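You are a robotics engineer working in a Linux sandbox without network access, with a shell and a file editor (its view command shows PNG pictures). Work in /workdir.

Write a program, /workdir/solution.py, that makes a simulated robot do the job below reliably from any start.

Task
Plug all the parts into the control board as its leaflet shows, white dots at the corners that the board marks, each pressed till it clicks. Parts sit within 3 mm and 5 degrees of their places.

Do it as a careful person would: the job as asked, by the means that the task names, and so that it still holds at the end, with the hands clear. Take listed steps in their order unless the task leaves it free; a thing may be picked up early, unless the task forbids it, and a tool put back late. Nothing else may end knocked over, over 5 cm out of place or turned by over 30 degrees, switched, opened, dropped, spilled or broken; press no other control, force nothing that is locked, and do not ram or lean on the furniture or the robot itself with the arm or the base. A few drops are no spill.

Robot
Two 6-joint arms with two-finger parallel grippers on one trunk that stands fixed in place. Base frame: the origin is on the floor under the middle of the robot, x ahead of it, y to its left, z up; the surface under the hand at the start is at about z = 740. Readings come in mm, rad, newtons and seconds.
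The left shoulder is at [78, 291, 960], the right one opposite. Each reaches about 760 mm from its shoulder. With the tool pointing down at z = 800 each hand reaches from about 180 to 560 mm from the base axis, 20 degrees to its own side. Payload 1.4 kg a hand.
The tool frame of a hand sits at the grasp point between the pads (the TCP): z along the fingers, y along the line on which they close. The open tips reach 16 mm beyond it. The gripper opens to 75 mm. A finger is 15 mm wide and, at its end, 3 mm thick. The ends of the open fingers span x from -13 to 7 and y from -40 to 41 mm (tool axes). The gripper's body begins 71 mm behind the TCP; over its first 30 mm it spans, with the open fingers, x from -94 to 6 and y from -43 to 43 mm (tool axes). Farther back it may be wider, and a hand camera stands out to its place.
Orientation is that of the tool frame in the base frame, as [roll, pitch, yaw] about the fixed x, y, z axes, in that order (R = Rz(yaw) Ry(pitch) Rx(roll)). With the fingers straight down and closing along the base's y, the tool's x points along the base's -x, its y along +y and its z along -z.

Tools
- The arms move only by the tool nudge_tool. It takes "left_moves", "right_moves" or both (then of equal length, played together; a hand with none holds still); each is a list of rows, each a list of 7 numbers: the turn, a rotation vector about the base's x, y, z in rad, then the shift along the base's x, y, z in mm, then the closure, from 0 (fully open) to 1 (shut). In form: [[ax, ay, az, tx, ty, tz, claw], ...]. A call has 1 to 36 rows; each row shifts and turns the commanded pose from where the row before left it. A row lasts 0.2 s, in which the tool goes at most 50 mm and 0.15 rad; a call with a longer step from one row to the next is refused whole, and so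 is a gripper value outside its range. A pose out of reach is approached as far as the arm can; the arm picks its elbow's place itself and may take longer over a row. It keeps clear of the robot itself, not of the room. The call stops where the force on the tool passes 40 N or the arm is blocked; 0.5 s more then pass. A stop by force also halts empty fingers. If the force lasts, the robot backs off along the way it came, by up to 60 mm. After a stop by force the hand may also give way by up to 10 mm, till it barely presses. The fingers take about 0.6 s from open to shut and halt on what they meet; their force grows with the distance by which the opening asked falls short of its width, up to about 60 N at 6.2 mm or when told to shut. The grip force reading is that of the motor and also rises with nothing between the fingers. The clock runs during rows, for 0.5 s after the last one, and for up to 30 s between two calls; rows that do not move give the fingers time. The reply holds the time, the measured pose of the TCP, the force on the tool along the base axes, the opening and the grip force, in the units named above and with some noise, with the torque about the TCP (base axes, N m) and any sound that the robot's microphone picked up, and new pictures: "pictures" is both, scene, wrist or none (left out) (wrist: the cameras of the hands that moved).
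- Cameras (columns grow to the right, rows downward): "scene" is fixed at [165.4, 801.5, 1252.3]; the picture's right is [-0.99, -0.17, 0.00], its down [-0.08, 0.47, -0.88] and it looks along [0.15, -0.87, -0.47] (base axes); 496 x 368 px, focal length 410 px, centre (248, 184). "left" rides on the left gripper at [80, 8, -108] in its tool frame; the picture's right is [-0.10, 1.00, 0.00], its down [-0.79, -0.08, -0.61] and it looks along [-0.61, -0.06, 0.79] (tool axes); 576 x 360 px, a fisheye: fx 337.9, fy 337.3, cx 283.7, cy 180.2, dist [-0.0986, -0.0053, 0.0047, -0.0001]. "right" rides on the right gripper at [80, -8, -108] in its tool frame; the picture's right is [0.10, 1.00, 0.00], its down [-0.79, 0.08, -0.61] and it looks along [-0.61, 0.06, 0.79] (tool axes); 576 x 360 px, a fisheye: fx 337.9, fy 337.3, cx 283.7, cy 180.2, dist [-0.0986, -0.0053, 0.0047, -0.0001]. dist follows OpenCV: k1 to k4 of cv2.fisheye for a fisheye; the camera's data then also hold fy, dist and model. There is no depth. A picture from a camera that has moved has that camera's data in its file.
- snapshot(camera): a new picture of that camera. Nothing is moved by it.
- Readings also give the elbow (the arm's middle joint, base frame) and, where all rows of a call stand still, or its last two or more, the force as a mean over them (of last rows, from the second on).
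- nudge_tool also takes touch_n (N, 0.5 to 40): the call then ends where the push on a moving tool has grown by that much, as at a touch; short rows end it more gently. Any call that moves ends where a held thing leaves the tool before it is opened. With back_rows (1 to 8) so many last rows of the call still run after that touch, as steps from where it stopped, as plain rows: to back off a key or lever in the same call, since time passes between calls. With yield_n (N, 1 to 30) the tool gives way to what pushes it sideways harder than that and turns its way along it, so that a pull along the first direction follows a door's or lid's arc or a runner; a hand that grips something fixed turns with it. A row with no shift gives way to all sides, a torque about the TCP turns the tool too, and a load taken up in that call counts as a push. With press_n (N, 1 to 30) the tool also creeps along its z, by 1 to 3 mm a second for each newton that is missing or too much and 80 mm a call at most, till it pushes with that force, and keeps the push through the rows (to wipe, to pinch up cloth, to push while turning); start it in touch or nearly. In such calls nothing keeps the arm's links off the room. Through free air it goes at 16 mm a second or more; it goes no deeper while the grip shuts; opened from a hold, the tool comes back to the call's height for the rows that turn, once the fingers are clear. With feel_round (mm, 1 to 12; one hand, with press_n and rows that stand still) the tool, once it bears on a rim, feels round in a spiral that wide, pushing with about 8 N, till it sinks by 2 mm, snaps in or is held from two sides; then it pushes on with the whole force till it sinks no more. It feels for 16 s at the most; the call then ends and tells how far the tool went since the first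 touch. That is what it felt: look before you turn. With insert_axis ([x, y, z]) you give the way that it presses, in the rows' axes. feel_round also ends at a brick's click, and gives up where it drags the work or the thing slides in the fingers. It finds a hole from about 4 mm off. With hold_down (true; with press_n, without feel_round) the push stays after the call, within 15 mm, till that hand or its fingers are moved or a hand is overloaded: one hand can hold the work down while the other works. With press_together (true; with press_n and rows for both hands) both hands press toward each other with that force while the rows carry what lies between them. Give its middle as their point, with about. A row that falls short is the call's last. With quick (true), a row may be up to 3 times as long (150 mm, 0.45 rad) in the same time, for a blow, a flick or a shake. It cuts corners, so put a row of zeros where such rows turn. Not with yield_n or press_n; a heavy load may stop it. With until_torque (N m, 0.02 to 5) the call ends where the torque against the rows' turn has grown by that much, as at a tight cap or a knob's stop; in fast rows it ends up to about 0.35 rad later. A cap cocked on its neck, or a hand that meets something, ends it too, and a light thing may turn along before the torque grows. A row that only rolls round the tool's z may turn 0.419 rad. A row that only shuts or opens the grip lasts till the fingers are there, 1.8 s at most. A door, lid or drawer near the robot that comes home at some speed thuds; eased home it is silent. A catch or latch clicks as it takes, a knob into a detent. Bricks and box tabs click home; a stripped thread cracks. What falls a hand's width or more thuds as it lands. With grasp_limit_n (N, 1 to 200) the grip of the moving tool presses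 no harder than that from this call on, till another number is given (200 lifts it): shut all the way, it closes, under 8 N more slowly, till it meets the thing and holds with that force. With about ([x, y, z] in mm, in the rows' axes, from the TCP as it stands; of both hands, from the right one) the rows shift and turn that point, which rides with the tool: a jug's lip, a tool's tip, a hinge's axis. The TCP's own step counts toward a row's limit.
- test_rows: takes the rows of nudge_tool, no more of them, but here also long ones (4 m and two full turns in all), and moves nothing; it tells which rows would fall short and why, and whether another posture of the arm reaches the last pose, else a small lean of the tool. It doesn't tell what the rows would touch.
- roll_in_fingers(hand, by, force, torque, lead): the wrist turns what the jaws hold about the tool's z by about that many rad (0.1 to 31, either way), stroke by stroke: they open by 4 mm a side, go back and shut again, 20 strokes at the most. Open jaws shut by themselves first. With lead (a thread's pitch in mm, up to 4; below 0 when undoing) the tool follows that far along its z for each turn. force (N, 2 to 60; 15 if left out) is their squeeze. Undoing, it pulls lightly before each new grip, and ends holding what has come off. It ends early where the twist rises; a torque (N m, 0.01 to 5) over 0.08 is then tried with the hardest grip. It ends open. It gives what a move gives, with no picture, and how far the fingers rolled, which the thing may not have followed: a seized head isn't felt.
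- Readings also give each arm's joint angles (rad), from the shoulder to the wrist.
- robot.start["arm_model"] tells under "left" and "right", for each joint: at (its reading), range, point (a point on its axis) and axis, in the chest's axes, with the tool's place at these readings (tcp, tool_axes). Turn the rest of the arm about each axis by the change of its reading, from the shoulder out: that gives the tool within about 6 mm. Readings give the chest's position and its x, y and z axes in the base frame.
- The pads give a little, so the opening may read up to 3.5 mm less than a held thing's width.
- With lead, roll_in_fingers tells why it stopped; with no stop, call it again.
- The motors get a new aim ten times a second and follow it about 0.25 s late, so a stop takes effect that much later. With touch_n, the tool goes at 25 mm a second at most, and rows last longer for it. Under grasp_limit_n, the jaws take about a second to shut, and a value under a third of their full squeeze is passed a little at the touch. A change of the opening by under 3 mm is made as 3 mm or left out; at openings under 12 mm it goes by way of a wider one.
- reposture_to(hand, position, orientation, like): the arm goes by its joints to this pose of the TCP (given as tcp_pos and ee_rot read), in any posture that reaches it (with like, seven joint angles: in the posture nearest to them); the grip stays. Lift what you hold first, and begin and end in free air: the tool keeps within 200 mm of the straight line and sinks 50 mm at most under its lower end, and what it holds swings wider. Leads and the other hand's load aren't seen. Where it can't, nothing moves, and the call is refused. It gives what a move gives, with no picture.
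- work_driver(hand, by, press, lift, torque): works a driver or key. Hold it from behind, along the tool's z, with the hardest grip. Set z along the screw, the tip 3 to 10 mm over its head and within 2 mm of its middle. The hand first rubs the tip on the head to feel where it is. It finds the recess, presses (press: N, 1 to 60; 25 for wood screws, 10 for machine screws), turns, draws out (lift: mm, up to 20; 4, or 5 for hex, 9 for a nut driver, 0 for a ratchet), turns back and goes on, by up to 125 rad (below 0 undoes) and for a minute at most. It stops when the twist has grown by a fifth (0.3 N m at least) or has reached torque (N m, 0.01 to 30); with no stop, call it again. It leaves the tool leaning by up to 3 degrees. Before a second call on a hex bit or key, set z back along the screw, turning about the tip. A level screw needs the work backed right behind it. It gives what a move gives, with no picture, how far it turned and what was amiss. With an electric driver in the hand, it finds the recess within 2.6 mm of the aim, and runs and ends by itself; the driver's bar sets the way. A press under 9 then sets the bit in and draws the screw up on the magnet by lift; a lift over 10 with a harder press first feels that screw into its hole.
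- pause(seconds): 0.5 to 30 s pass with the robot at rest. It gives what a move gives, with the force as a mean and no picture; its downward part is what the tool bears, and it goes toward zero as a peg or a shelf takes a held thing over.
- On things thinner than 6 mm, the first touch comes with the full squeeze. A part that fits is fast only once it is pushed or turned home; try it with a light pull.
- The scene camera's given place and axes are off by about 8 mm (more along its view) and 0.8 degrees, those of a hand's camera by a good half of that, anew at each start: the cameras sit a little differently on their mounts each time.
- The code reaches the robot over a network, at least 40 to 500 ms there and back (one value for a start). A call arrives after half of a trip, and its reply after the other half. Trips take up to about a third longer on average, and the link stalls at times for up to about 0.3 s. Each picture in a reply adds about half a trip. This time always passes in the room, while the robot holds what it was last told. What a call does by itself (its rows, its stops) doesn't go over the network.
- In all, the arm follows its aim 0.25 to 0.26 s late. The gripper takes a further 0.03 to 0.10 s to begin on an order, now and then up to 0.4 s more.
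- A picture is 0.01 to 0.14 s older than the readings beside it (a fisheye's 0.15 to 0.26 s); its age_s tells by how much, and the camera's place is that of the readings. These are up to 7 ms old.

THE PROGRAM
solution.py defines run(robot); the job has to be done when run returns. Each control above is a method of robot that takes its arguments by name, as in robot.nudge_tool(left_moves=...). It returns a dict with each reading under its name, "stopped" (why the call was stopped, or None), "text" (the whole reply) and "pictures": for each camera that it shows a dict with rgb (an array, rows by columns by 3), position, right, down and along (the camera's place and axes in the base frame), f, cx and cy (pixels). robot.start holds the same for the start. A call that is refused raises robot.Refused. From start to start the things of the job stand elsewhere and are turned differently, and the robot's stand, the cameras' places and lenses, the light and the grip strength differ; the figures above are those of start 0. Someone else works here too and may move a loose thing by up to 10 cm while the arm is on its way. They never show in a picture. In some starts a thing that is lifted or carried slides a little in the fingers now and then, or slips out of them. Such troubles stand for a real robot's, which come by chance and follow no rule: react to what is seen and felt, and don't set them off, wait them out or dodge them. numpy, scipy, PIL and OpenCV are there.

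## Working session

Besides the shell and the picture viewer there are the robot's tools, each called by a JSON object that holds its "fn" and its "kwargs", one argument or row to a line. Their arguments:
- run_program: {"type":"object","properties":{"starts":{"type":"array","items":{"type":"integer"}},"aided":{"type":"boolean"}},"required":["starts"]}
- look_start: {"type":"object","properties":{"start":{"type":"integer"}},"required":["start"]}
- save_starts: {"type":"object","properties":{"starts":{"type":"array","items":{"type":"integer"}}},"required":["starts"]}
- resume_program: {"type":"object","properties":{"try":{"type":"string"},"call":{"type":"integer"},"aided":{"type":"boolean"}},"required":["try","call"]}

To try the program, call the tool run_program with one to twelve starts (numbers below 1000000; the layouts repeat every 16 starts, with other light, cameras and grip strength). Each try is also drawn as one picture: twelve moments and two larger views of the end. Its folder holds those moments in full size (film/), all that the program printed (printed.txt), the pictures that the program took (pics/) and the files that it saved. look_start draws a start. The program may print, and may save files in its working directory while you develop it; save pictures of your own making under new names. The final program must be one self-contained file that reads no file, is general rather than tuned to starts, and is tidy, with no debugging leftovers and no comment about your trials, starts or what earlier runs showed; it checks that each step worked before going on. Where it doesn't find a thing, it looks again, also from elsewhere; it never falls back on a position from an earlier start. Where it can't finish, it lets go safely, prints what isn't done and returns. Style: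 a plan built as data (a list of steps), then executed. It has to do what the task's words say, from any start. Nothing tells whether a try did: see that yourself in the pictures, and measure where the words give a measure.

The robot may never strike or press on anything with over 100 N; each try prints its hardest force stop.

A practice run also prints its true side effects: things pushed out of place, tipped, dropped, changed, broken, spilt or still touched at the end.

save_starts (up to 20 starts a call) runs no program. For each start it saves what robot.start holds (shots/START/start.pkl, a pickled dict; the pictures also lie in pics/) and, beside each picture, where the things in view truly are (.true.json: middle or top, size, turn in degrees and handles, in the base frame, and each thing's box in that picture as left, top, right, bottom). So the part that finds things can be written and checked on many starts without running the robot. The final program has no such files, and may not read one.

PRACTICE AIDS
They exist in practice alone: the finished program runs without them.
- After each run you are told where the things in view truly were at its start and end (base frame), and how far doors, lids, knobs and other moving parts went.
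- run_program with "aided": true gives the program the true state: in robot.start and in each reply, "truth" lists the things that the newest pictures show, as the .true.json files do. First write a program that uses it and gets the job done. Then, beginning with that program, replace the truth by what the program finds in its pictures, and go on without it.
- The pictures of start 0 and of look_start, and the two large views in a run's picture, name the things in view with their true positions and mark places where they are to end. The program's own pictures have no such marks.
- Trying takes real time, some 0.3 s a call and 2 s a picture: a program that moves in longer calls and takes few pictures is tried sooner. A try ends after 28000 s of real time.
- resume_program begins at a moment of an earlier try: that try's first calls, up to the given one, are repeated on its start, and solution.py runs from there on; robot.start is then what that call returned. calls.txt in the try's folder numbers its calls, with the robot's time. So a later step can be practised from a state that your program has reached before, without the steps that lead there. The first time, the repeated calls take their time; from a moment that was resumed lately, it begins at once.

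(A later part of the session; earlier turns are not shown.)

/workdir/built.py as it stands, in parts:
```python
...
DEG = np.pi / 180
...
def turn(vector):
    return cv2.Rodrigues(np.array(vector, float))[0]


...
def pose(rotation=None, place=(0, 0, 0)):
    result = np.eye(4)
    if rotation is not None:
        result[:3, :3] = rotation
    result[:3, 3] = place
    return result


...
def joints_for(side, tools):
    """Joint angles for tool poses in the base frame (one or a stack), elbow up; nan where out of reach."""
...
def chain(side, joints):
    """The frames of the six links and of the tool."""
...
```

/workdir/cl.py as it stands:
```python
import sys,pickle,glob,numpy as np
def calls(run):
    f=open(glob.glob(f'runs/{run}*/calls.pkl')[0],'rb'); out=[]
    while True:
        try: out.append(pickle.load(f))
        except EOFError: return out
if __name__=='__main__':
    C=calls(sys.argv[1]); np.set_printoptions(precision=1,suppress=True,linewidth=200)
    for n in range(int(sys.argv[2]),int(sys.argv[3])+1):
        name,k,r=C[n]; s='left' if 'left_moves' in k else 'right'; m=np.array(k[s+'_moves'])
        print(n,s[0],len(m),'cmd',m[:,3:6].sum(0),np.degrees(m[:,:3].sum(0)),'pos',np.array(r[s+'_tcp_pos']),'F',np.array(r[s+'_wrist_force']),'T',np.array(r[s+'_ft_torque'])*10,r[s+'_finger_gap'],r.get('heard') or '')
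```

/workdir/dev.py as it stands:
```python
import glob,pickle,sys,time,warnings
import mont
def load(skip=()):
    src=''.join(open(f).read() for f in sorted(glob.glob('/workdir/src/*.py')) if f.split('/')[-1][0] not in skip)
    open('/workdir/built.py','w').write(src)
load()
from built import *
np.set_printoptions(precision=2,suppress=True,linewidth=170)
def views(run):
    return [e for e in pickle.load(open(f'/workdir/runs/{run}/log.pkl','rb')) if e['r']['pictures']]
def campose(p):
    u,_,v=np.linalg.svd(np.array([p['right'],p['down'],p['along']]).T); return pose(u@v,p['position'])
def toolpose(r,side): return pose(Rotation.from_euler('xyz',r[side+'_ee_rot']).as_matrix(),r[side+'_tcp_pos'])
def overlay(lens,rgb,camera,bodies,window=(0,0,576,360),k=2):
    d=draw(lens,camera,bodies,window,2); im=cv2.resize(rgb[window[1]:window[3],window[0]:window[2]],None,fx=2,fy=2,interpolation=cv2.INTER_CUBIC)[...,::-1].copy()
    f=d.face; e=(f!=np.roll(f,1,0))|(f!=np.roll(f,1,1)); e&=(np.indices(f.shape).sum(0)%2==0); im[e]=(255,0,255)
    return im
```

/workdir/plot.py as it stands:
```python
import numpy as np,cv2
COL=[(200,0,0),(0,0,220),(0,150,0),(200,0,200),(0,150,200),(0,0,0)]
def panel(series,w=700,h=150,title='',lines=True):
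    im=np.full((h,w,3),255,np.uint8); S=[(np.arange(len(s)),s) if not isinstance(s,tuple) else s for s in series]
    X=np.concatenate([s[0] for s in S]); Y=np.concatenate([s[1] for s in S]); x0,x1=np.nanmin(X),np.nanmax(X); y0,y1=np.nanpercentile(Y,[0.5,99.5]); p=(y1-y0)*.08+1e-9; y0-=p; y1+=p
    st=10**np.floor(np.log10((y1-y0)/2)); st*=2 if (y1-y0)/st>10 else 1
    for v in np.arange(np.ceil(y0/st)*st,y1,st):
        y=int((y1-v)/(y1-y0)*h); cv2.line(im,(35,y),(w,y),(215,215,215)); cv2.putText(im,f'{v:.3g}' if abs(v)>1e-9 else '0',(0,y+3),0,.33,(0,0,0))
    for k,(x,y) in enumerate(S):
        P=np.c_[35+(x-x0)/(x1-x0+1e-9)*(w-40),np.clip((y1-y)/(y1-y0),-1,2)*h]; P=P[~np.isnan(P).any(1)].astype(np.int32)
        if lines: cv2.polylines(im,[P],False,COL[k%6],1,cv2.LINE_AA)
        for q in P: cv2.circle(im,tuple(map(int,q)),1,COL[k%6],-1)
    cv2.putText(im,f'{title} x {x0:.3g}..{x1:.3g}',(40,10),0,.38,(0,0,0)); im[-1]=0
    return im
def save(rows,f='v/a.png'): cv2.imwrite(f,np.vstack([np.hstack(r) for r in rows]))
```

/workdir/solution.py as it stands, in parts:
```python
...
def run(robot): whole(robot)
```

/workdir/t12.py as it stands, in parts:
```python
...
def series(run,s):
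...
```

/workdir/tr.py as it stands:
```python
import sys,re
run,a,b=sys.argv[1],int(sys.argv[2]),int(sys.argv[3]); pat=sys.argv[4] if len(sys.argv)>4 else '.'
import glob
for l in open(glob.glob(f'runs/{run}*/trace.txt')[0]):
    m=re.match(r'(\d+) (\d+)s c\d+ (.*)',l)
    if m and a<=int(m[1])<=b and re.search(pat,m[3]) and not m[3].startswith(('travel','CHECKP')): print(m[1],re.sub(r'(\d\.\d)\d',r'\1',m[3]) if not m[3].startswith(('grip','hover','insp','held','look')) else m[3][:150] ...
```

View /workdir/v/a.png

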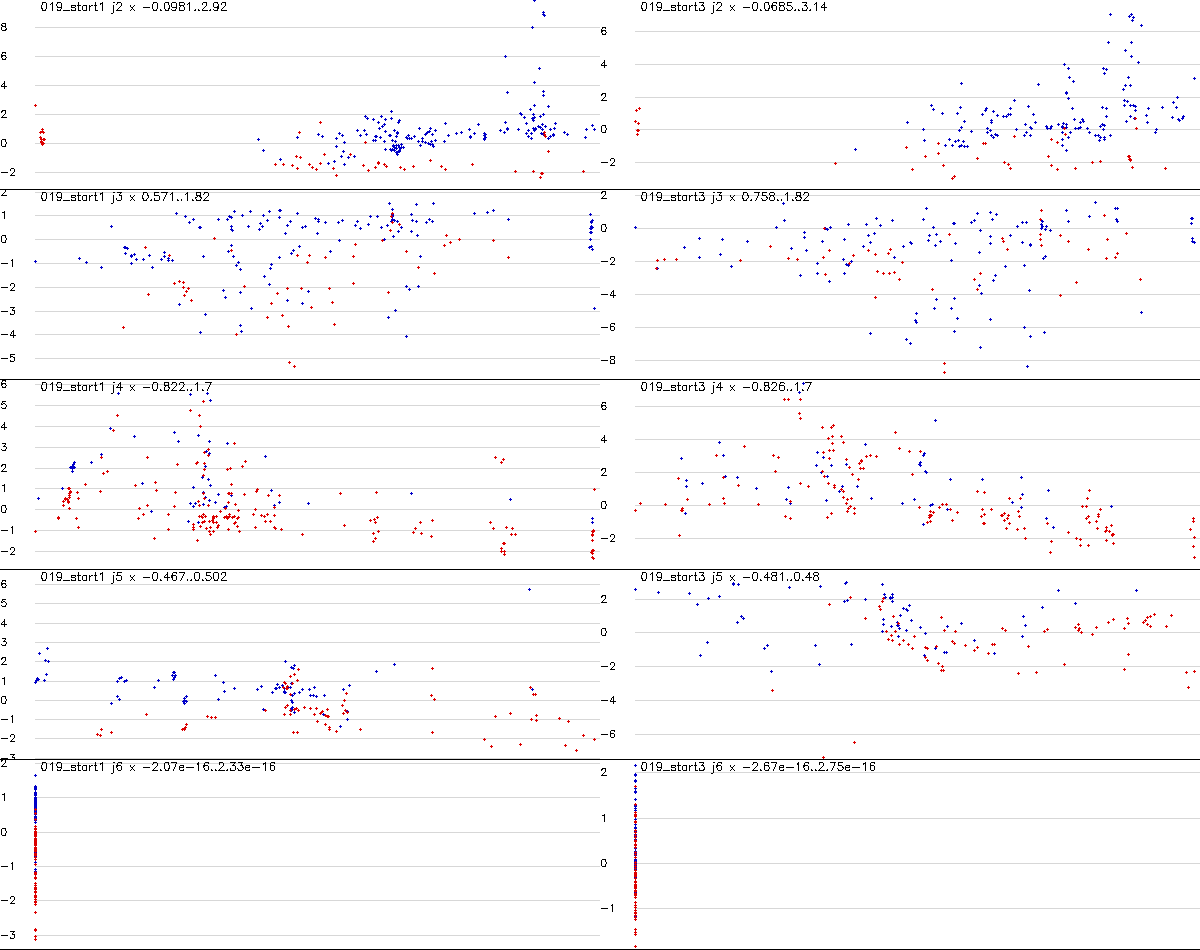

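```bash
cd /workdir; cat > t13.py <<'E'
from t12 import *
rows=[]
for run,s in(('019_start1','left'),('019_start3','right')):
    A=series(run,s); print([d['n'] for d in A if d['stop']]); D=[d for d in A if d['rest']>=3 and d['pic'] and not d['stop']]; r=[]
    for j in range(0,6):
        ser=[]
        for sg in(1,-1):
            E=[d for d in D if abs(d['q'][j]-d['q0'][j])>1 and d['hd'][j]==sg]
            ser.append((np.array([d['n'] for d in E]),np.array([d['C'][-1,j]-d['q'][j] for d in E])))
        r.append(plot.panel(ser,600,160,f'{run} j{j+1}',False))
    rows.append(r)
plot.save(list(zip(*rows)))
E
python3 t13.py
```

```text
[321, 329, 330, 619, 628, 675, 676]
[36, 37, 38, 171, 172, 205, 206, 216, 226, 236, 237, 238, 248, 258, 259, 260, 304, 305, 428, 429, 505, 506, 579, 580]
```

View /workdir/v/a.png

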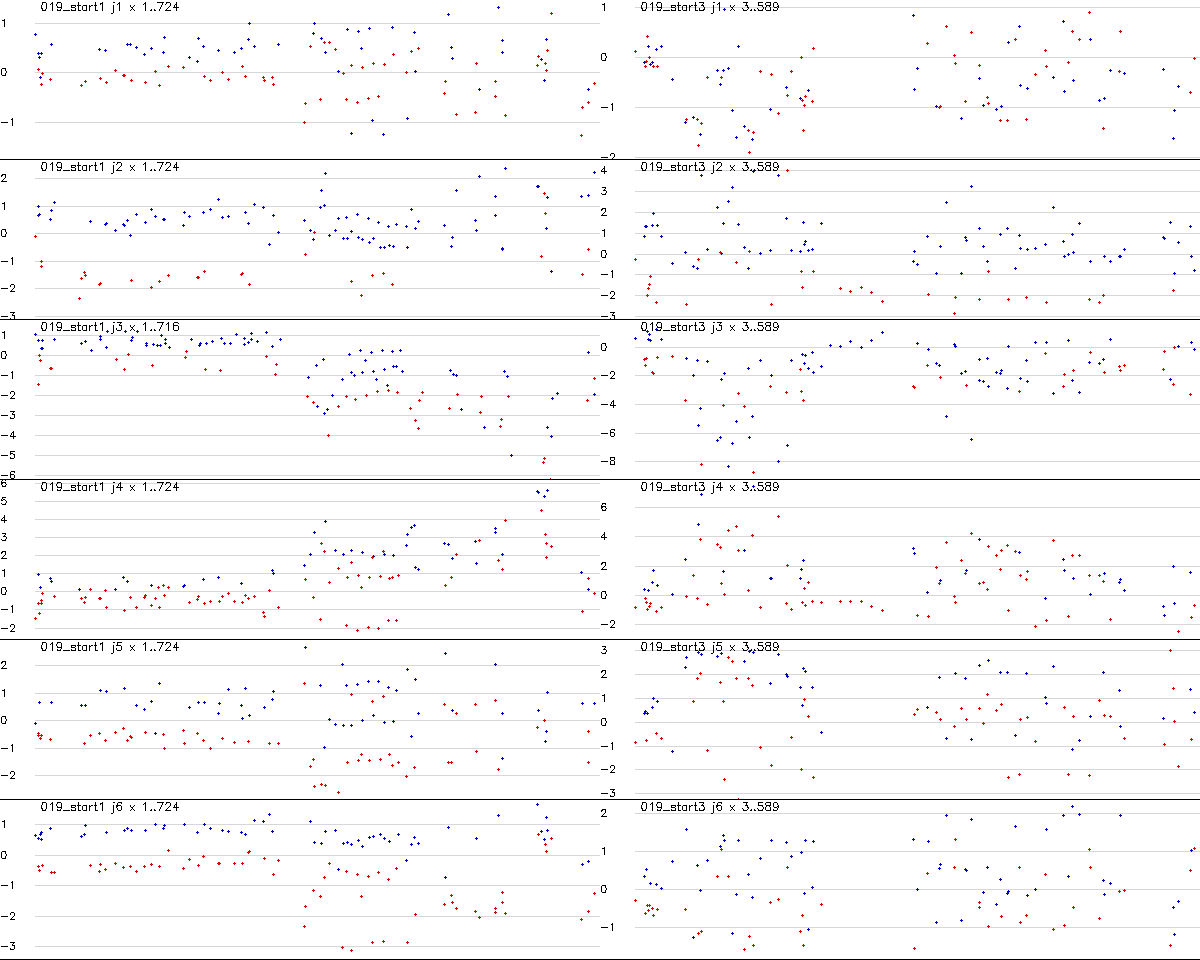

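```bash
cd /workdir; cat > t14.py <<'E'
from t12 import *
np.set_printoptions(precision=2,suppress=True,linewidth=200)
import glob
for run,s in(('019_start1','left'),('019_start1','right'),('019_start3','left'),('018_start2','right'),('018_start5','left'),('017_start2','right'),('017_start5','left'),('013_start1','left'),('013_start4','left')):
    if not glob.glob(f'runs/{run}*/calls.pkl'): continue
    try: A=series(run,s)
    except Exception as e: print(run,e); continue
    D=[d for d in A if d['seg']==0 and d['rest']>=(3 if run[:3] in('019','013') else 2) and (d['pic'] or run[:3] in('017','018')) and not d['stop']]
    print(run,s,len(D))
    for j in range(6):
        E=[d for d in D if (d['q'][j]-d['q0'][j])*d['hd'][j]>1]
        if len(E)<10: continue
        y=np.array([d['C'][-1,j]-d['q'][j] for d in E]); g=np.array([d['g'][j] for d in E]); h=np.array([d['hd'][j] for d in E])
        X=np.c_[h*0+1,h,g,h*abs(g)][:,:(4 if 0<j<5 else 2)]
        c=least_squares(lambda c:X@c-y,np.zeros(X.shape[1]),loss='soft_l1',f_scale=.2).x; r=y-X@c
        print('  j',j+1,len(E),c,'res',np.percentile(abs(r),[68,95]))
E
python3 t14.py
```

```text
019_start1 left 81
  j 1 53 [0.2  0.29] res [0.14 0.26]
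  j 2 45 [-0.2   0.09 -0.19  0.54] res [0.24 0.49]
  j 3 48 [-0.55  0.87  0.53 -0.22] res [0.26 0.55]
  j 4 48 [ 0.05  0.45 -0.11  0.29] res [0.32 0.64]
  j 5 52 [ 0.01  0.5  -0.09  1.18] res [0.18 0.32]
  j 6 60 [0.25 0.57] res [0.18 0.41]
019_start1 right 49
  j 1 38 [-0.07  0.18] res [0.22 0.44]
  j 2 32 [ 0.74  0.74 -0.62  0.2 ] res [0.33 0.79]
  j 3 35 [-1.7   1.66  1.28 -0.75] res [0.52 1.29]
  j 4 37 [-0.03  0.56 -0.86 -0.25] res [0.47 1.08]
  j 5 39 [-0.23  0.57 -2.13 -0.48] res [0.35 0.7 ]
  j 6 38 [0.31 0.59] res [0.28 0.48]
019_start3 left 24
  j 1 20 [0.12 0.15] res [0.27 0.57]
  j 2 17 [ 0.31  0.35 -0.42  0.43] res [0.65 1.94]
  j 3 19 [ 0.45  4.88  0.09 -2.52] res [1.1  3.16]
  j 4 14 [ 0.03  0.71 -1.22 -0.51] res [0.84 1.86]
  j 5 18 [0.14 0.3  1.34 4.76] res [0.35 0.97]
  j 6 20 [-0.2   0.66] res [0.28 0.77]
018_start2 right 289
  j 2 141 [0.02 0.02 0.06 0.55] res [0.26 0.57]
  j 3 107 [ -0.46  -0.46 -10.16  11.08] res [0.45 0.96]
  j 4 131 [2.38 2.32 0.01 0.75] res [0.34 0.78]
018_start5 left 289
  j 2 136 [-0.16 -0.    1.96 -1.57] res [0.24 0.4 ]
  j 3 109 [ 0.06  0.54 -0.64  0.82] res [0.32 0.68]
  j 4 132 [1.94 2.2  0.   0.35] res [0.27 0.61]
017_start2 right 330
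  j 1 100 [-0.16  0.31] res [0.22 0.61]
  j 2 129 [-0.03 -0.19 -0.31  0.68] res [0.41 0.76]
  j 3 126 [ 0.08  0.08 -0.4   1.02] res [0.49 1.07]
  j 4 144 [ 0.05  0.41 -0.13  0.01] res [0.3 0.7]
  j 5 97 [ 0.05  0.56 -0.58  0.38] res [0.14 0.35]
  j 6 109 [-0.24  0.67] res [0.3  0.62]
017_start5 left 332
  j 1 98 [-0.22  0.21] res [0.16 0.36]
  j 2 121 [-0.07  0.15 -0.05  0.51] res [0.26 0.54]
  j 3 123 [-0.51 -0.51 -6.12  7.12] res [0.38 0.84]
  j 4 147 [ 0.14  0.34 -0.18  0.33] res [0.29 0.74]
  j 5 92 [ 0.15  0.63 -1.28 -0.08] res [0.2  0.36]
  j 6 104 [-0.07  0.54] res [0.16 0.29]
```

```bash
cd /workdir; cat > t15.py <<'E'
from t12 import *
np.set_printoptions(precision=2,suppress=True,linewidth=200)
for run,s in(('019_start1','left'),('019_start1','right'),('019_start3','left'),('019_start3','right')):
    A=series(run,s)
    D=[d for d in A if d['rest']>=3 and d['pic'] and not d['stop']]
    segs=sorted({d['seg'] for d in D}); T=np.array([chain(s,d['C'][-1]*DEG)[-1] for d in D]); S=np.array([segs.index(d['seg']) for d in D])
    q,q0,h,g=(np.array([d[k] for d in D]) for k in('q','q0','hd','g')); m=(q-q0)*h>1; m&=np.isfinite(T).all((1,2))[:,None]
    def res(p):
        X=p[24:].reshape(-1,6); c,f,sg,fg=p[:24].reshape(4,6)
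        O=np.array([pose(turn(x[:3]*DEG)) for x in X]); U=T@O[S]; U[:,:3,3]+=X[S,3:]
        return np.r_[np.nan_to_num((joints_for(s,U)/DEG-q-c-h*(f+fg*abs(g))-sg*g)[m]),c*.5,sg*.1,fg*.5,X.ravel()*.003]
    p=least_squares(res,np.zeros(24+6*len(segs)),loss='soft_l1',f_scale=.2).x; r=np.full(m.shape,np.nan); r[m]=res(p)[:m.sum()]
    print(run,s,len(D)); print(p[:24].reshape(4,6)); print('res',np.nanpercentile(abs(r),[68,95],axis=0).ravel())
    for k,x in enumerate(p[24:].reshape(-1,6)):
        if (S==k).sum()>3: print('  seg',segs[k],(S==k).sum(),x)
E
python3 t15.py
```

```text
019_start1 left 174
[[ 0.02  0.12 -0.4  -0.14  0.01  0.02]
 [ 0.3   0.33  0.67  0.54  0.54  0.56]
 [ 0.   -0.15  0.3  -0.2  -0.46  0.  ]
 [ 0.    0.43 -0.01  0.25  0.76  0.  ]]
res [0.16 0.19 0.23 0.26 0.16 0.19 0.36 0.44 0.6  0.61 0.29 0.4 ]
  seg 0 81 [-0.05 -0.01 -0.03  0.3  -1.47 -1.68]
  seg 3 74 [-0.11  1.32  0.91 -4.92  3.02 -8.5 ]
  seg 5 11 [ -1.28  -0.39  -0.38  -7.23   4.07 -12.6 ]
  seg 7 6 [-0.49  0.59  0.64 -4.06  4.8  -2.19]
019_start1 right 57
[[-0.14  0.59 -0.74 -0.81 -0.04 -0.1 ]
 [ 0.22  0.51  0.36  0.52  0.46  0.56]
 [ 0.   -0.28  0.93 -0.37 -1.2   0.  ]
 [-0.    0.25  0.14  0.07  0.14 -0.  ]]
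res [0.14 0.37 0.38 0.31 0.27 0.23 0.35 0.87 0.93 0.82 0.53 0.43]
  seg 0 49 [-0.11  0.38 -0.37 -0.23 -0.67 -5.43]
  seg 1 8 [ 0.22  0.37 -0.92 -2.77 -6.19 -9.1 ]
019_start3 left 30
[[-0.1   0.46 -0.37 -0.23  0.06 -0.27]
 [ 0.23  1.28  1.51  0.54  0.77  0.64]
 [ 0.   -0.28  0.64 -0.32  0.27  0.  ]
 [ 0.    0.08 -0.47 -0.08  0.16  0.  ]]
res [0.23 0.5  0.49 0.57 0.31 0.24 0.65 1.09 1.26 1.15 0.95 0.75]
  seg 0 24 [ 0.51  1.12  0.24 -3.73 -2.5  -6.34]
  seg 1 6 [ 0.24  0.63  0.46 -3.01  2.66 -3.37]
019_start3 right 146
[[-0.03 -0.11 -0.16 -0.04 -0.01 -0.28]
 [ 0.15  0.3   0.53  0.41  0.51  0.46]
 [ 0.   -0.11  0.12 -0.09 -0.95  0.  ]
 [-0.    0.46  0.07  0.27  0.23  0.  ]]
res [0.14 0.2  0.33 0.27 0.15 0.17 0.34 0.52 0.74 0.55 0.3  0.31]
  seg 0 15 [ 0.01  0.01 -0.11 -0.36 -0.74  0.09]
  seg 3 37 [  0.45   2.25  -1.29 -10.5   -2.51 -14.44]
  seg 5 12 [ 0.2   1.62 -0.56 -7.21 -1.71 -6.95]
  seg 16 5 [  0.64   1.59  -0.45  -4.95  -2.49 -12.6 ]
  seg 18 36 [ 0.28  1.54 -1.01 -6.48 -1.8  -8.94]
  seg 20 20 [ 0.24  1.6  -1.09 -4.85 -1.34 -8.67]
  seg 22 12 [-0.37  1.99 -0.95 -7.85  0.97 -7.83]
  seg 24 4 [  0.78   1.96  -1.53  -8.    -5.77 -13.43]
```

```bash
cd /workdir; cat >> t15.py <<'E'
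    for k,x in enumerate(p[24:].reshape(-1,6)):
        if (S==k).sum()>5 and segs[k]:
            d=[d for d in A if d['stop']][segs[k]-1]; U=chain(s,d['q']*DEG)[-1]@pose(turn(x[:3]*DEG)); U[:3,3]+=x[3:]
            print('   ',d['n'],'kept lead',joints_for(s,U)/DEG-d['q'],'lead asked',d['C'][-1]-d['q'],'from',d['C'][0]-d['q0'],'moved',d['q']-d['q0'])
E
python3 t15.py | grep "kept"; grep -A3 -E "^#(329|330|331) " runs/019_start1/replies.txt | cut -c1-330;  python3 tr.py 019_start1 315 333 'press|STOP|lean|after|pulled|enter|above' | cut -c1-100
```

```text
    330 kept lead [ 0.13  0.89  0.37  0.1  -0.38  0.47] lead asked [ 0.01  5.6   4.58 19.77 -4.66 -0.03] from [0. 0. 0. 0. 0. 0.] moved [-0.01  0.76 -0.17 -0.16 -0.06 -0.02]
    628 kept lead [ 0.23  0.41  2.22 -1.29  0.04 -0.1 ] lead asked [ 0.12 10.03  6.26  0.73  8.06 -0.19] from [ 0.06  8.02  5.08  0.29  6.29 -0.02] moved [-0.12  0.49 -0.75 -0.73 -0.56 -0.05]
    676 kept lead [ 0.18 -0.28  0.78  0.24  0.1   0.44] lead asked [ 0.03  6.4   5.63 24.41 -6.83  0.07] from [0. 0. 0. 0. 0. 0.] moved [-0.03  0.89 -0.34 -0.22 -0.02  0.06]
    645 kept lead [-0.08  0.34  1.66 -1.44  0.13 -0.54] lead asked [ 0.24  5.85  6.21 11.57 10.17 -1.29] from [ 0.19  3.67  3.99  6.88  5.54 -0.64] moved [-0.13  0.27 -0.17 -0.45  0.    0.65]
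    531 kept lead [ 0.09 -0.27  1.07 -0.4  -0.64  0.27] lead asked [ 0.    4.02  5.16  9.23 -4.5   0.73] from [-0.    1.14  2.23  3.21 -0.23  0.09] moved [ 0.02 -0.02 -0.03  0.02 -0.   -0.49]
    38 kept lead [ 0.25  1.46  0.76  0.21  0.2  -0.41] lead asked [-0.08  9.33  6.72 24.33  5.19 -0.11] from [0. 0. 0. 0. 0. 0.] moved [ 0.08  0.06 -0.16  0.25 -0.07  0.11]
    172 kept lead [-0.02  0.3   0.52  0.83  0.14 -0.31] lead asked [ 0.08  6.4   4.81 17.08  1.72 -0.09] from [0. 0. 0. 0. 0. 0.] moved [-0.08  0.3  -0.18  0.12  0.02  0.07]
    305 kept lead [ 0.18  0.57  0.36  0.82  0.25 -0.14] lead asked [ 0.05  6.37  5.19 19.04  4.75  0.07] from [0. 0. 0. 0. 0. 0.] moved [-0.05  0.94 -0.32 -0.07  0.42 -0.19]
    429 kept lead [ 0.07  0.65 -0.15  1.24  0.42 -0.29] lead asked [-0.06  7.97  4.89 19.13  4.82 -0.21] from [0. 0. 0. 0. 0. 0.] moved [ 0.06  0.15  0.3  -0.54  0.12  0.07]
    506 kept lead [0.34 0.39 0.22 1.32 0.91 0.07] lead asked [-0.09  5.3   4.85 19.    4.7  -0.29] from [0. 0. 0. 0. 0. 0.] moved [ 0.09  1.09 -0.41 -0.    0.36  0.18]
#329 nudge_tool {'left_moves': 4}
time_s: 953.0
left_tcp_pos: [458.1, 133.5, 789.5]
left_ee_rot: [3.119, 0.925, 3.098]
--
#330 nudge_tool {'left_moves': 6}
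time_s: 955.4
left_tcp_pos: [457.5, 133.5, 785.3]
left_ee_rot: [3.115, 0.918, 3.094]
--
#331 nudge_tool {'left_moves': 4}
time_s: 956.9
left_tcp_pos: [458.0, 133.4, 785.7]
left_ee_rot: [3.115, 0.92, 3.095]
318 above [0 0] [-0.0 0.1 -0.6 1.2 -1.3 11.8]
319 entered [-0.0 0.2 -0.1 0.8 -0.5 7.8]
320 leaned [0.0 0.4 -0.4 -0.5 -0.9 6.7]
321 STOPPED stopped in row 4 (left hand): the arm was blocked; the commanded pose is now the measure
321 pressed 14 7.1 False [-0.1 0.9 1.3]
322 after [-0.1 0.3 -0.3 0.2 -1.4 7.4]
323 pulled [0.1 0.8 -0.2 -2.9 2.3 8.3]
326 above [0 0] [0.2 0.7 -0.0 -3.3 2.2 8.0]
327 entered [-0.3 -0.2 -0.0 0.8 -0.0 6.9]
328 leaned [-0.1 0.1 -0.3 -0.8 -0.2 5.4]
329 STOPPED stopped in row 4 (left hand): the arm was blocked; the commanded pose is now the measure
329 pressed 14 3.3 False [-0.9 0.8 2.0]
330 STOPPED stopped in row 6 (left hand): the arm was blocked; the commanded pose is now the measure
330 pressed 21 -0.9 True [0.9 0.8 -1.0]
331 after [-0.0 0.4 -0.1 0.1 -0.4 -0.5]
```

```bash
cd /workdir; python3 tr.py 019_start3 189 272 'PLAN|held|grip|press|lean|after|pulled|above' | cut -c1-110 | head -64; python3 show.py 019_start1 367_held 369_grip 371_grip 379_held 381_grip 401_held 403_grip -w 60 -s 0.75
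```

```text
189 PLAN relay right True 1.0 y 20.0 20.0 0 [3.0 0.0 28.0] [-128.8 -1.3 15.3]
196 held 0.81 [0.08 0.06 0.47 -2.80 0.42 0.89]
198 grip [0.86 0.86] [142.45 156.82 142.45] False -0.40 [-0.05 -3.34 0.07 0.37 -0.03 -0.66]
199 above [0 0] [-0.0 -0.2 -0.0 -0.6 -0.9 11.3]
201 leaned [0.2 -1.0 -0.0 4.5 1.8 6.5]
202 pressed 14 3.8 False [2.2 0.8 15.2]
203 pressed 21 1.2 False [-0.7 0.5 20.4]
204 pressed 27 -1.6 False [1.5 1.3 26.0]
205 pressed 32 5.7 False [-1.4 -0.8 4.6]
206 pressed 32 5.4 False [-0.4 -0.9 5.2]
207 after [-0.3 -0.8 0.1 4.2 3.2 6.5]
208 pulled [-0.0 -0.4 -0.0 2.3 0.8 6.1]
208 grip [0.61 0.62] [145.75 150.98 145.75] False -0.40 [-0.05 -0.98 0.03 0.14 -0.01 -0.32]
211 above [0 0] [-0.3 0.9 -0.6 -3.8 -2.0 7.0]
213 leaned [-0.4 1.0 0.0 -4.3 -2.3 5.4]
214 pressed 14 3.4 False [0.2 1.4 17.6]
215 pressed 21 0.1 False [-2.0 -1.0 23.0]
216 pressed 27 6.1 False [-2.1 -0.3 5.6]
217 after [-1.0 1.4 0.1 -4.2 -1.4 6.6]
218 pulled [-0.5 0.8 0.1 -3.8 -1.9 6.8]
218 grip [0.88 0.78] [155.14 190.62 155.14] False -0.40 [0.00 -5.78 -0.00 0.11 0.01 -0.46]
221 above [1.3 0] [-0.6 0.6 0.4 -2.8 -1.0 6.7]
223 leaned [-0.6 0.8 0.2 -3.3 -1.3 5.3]
224 pressed 14 3.1 False [-2.3 -1.8 17.3]
225 pressed 21 0.4 False [-2.3 0.5 24.4]
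226 pressed 27 6.1 False [-1.4 -0.1 6.2]
227 after [-1.0 1.3 0.4 -3.7 -0.0 6.6]
228 pulled [-0.5 0.6 0.0 -2.2 -1.9 7.0]
228 grip [0.88 0.78] [142.60 169.85 142.60] False -0.40 [-0.02 -6.20 0.03 0.16 -0.03 -0.60]
231 above [-1.3 0] [-0.8 0.5 -0.2 -4.4 -1.3 6.9]
233 leaned [-0.9 0.8 0.4 -4.8 -1.9 5.3]
234 pressed 14 3.2 False [0.5 -0.4 16.6]
235 pressed 21 1.1 False [-2.0 -1.0 22.8]
236 pressed 27 5.7 False [-1.7 0.7 5.7]
237 pressed 32 5.5 False [-0.2 -0.3 5.3]
238 pressed 32 5.7 False [-1.0 -0.8 4.9]
239 after [-1.4 1.8 0.4 -4.9 -1.5 6.6]
240 pulled [-0.5 0.9 0.3 -4.0 -2.5 6.5]
240 grip [0.89 0.79] [163.85 191.29 163.85] False -0.40 [0.01 -4.70 -0.02 -0.04 0.01 -0.22]
243 above [0 1.3] [-0.5 0.9 -0.0 -3.9 -0.9 7.0]
245 leaned [-0.7 1.1 0.0 -3.8 -1.7 5.6]
246 pressed 14 3.5 False [-0.7 0.6 16.3]
247 pressed 21 1.2 False [-2.6 0.5 23.3]
248 pressed 27 6.4 False [-1.3 -0.6 5.4]
249 after [-1.3 1.6 -0.0 -3.3 -2.1 6.7]
250 pulled [-0.6 0.7 -0.0 -3.4 -1.6 6.9]
250 grip [0.90 0.79] [156.05 182.39 156.05] False -0.40 [-0.04 -4.89 0.09 0.20 0.00 -0.58]
253 above [0 -1.3] [-0.6 0.6 1.0 -4.2 -1.6 6.2]
255 leaned [-0.5 0.6 0.1 -4.1 -2.0 4.5]
256 pressed 14 2.0 False [-1.6 -0.8 15.2]
257 pressed 21 -0.5 False [-1.0 0.1 24.0]
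258 pressed 27 5.0 False [-0.6 1.3 5.7]
259 pressed 32 4.8 False [-0.7 -0.5 5.4]
260 pressed 32 4.8 False [-1.7 0.7 5.1]
261 after [-1.8 2.1 0.2 -4.4 -0.8 5.6]
262 pulled [-0.9 0.7 0.0 -2.7 -2.1 6.6]
262 grip [0.90 0.78] [152.83 179.88 152.83] False -0.40 [0.07 -4.92 -0.03 0.14 0.02 -0.49]
265 above [1.8 1.8] [-0.3 0.2 -0.5 0.7 1.2 7.8]
267 leaned [-0.4 0.1 -0.4 1.6 1.8 3.3]
268 pressed 14 -1.7 False [-2.5 -1.1 14.8]
269 pressed 21 -7.0 True [-2.3 -0.8 22.2]
270 after [-1.0 1.1 -0.3 1.3 2.5 -1.5]
```

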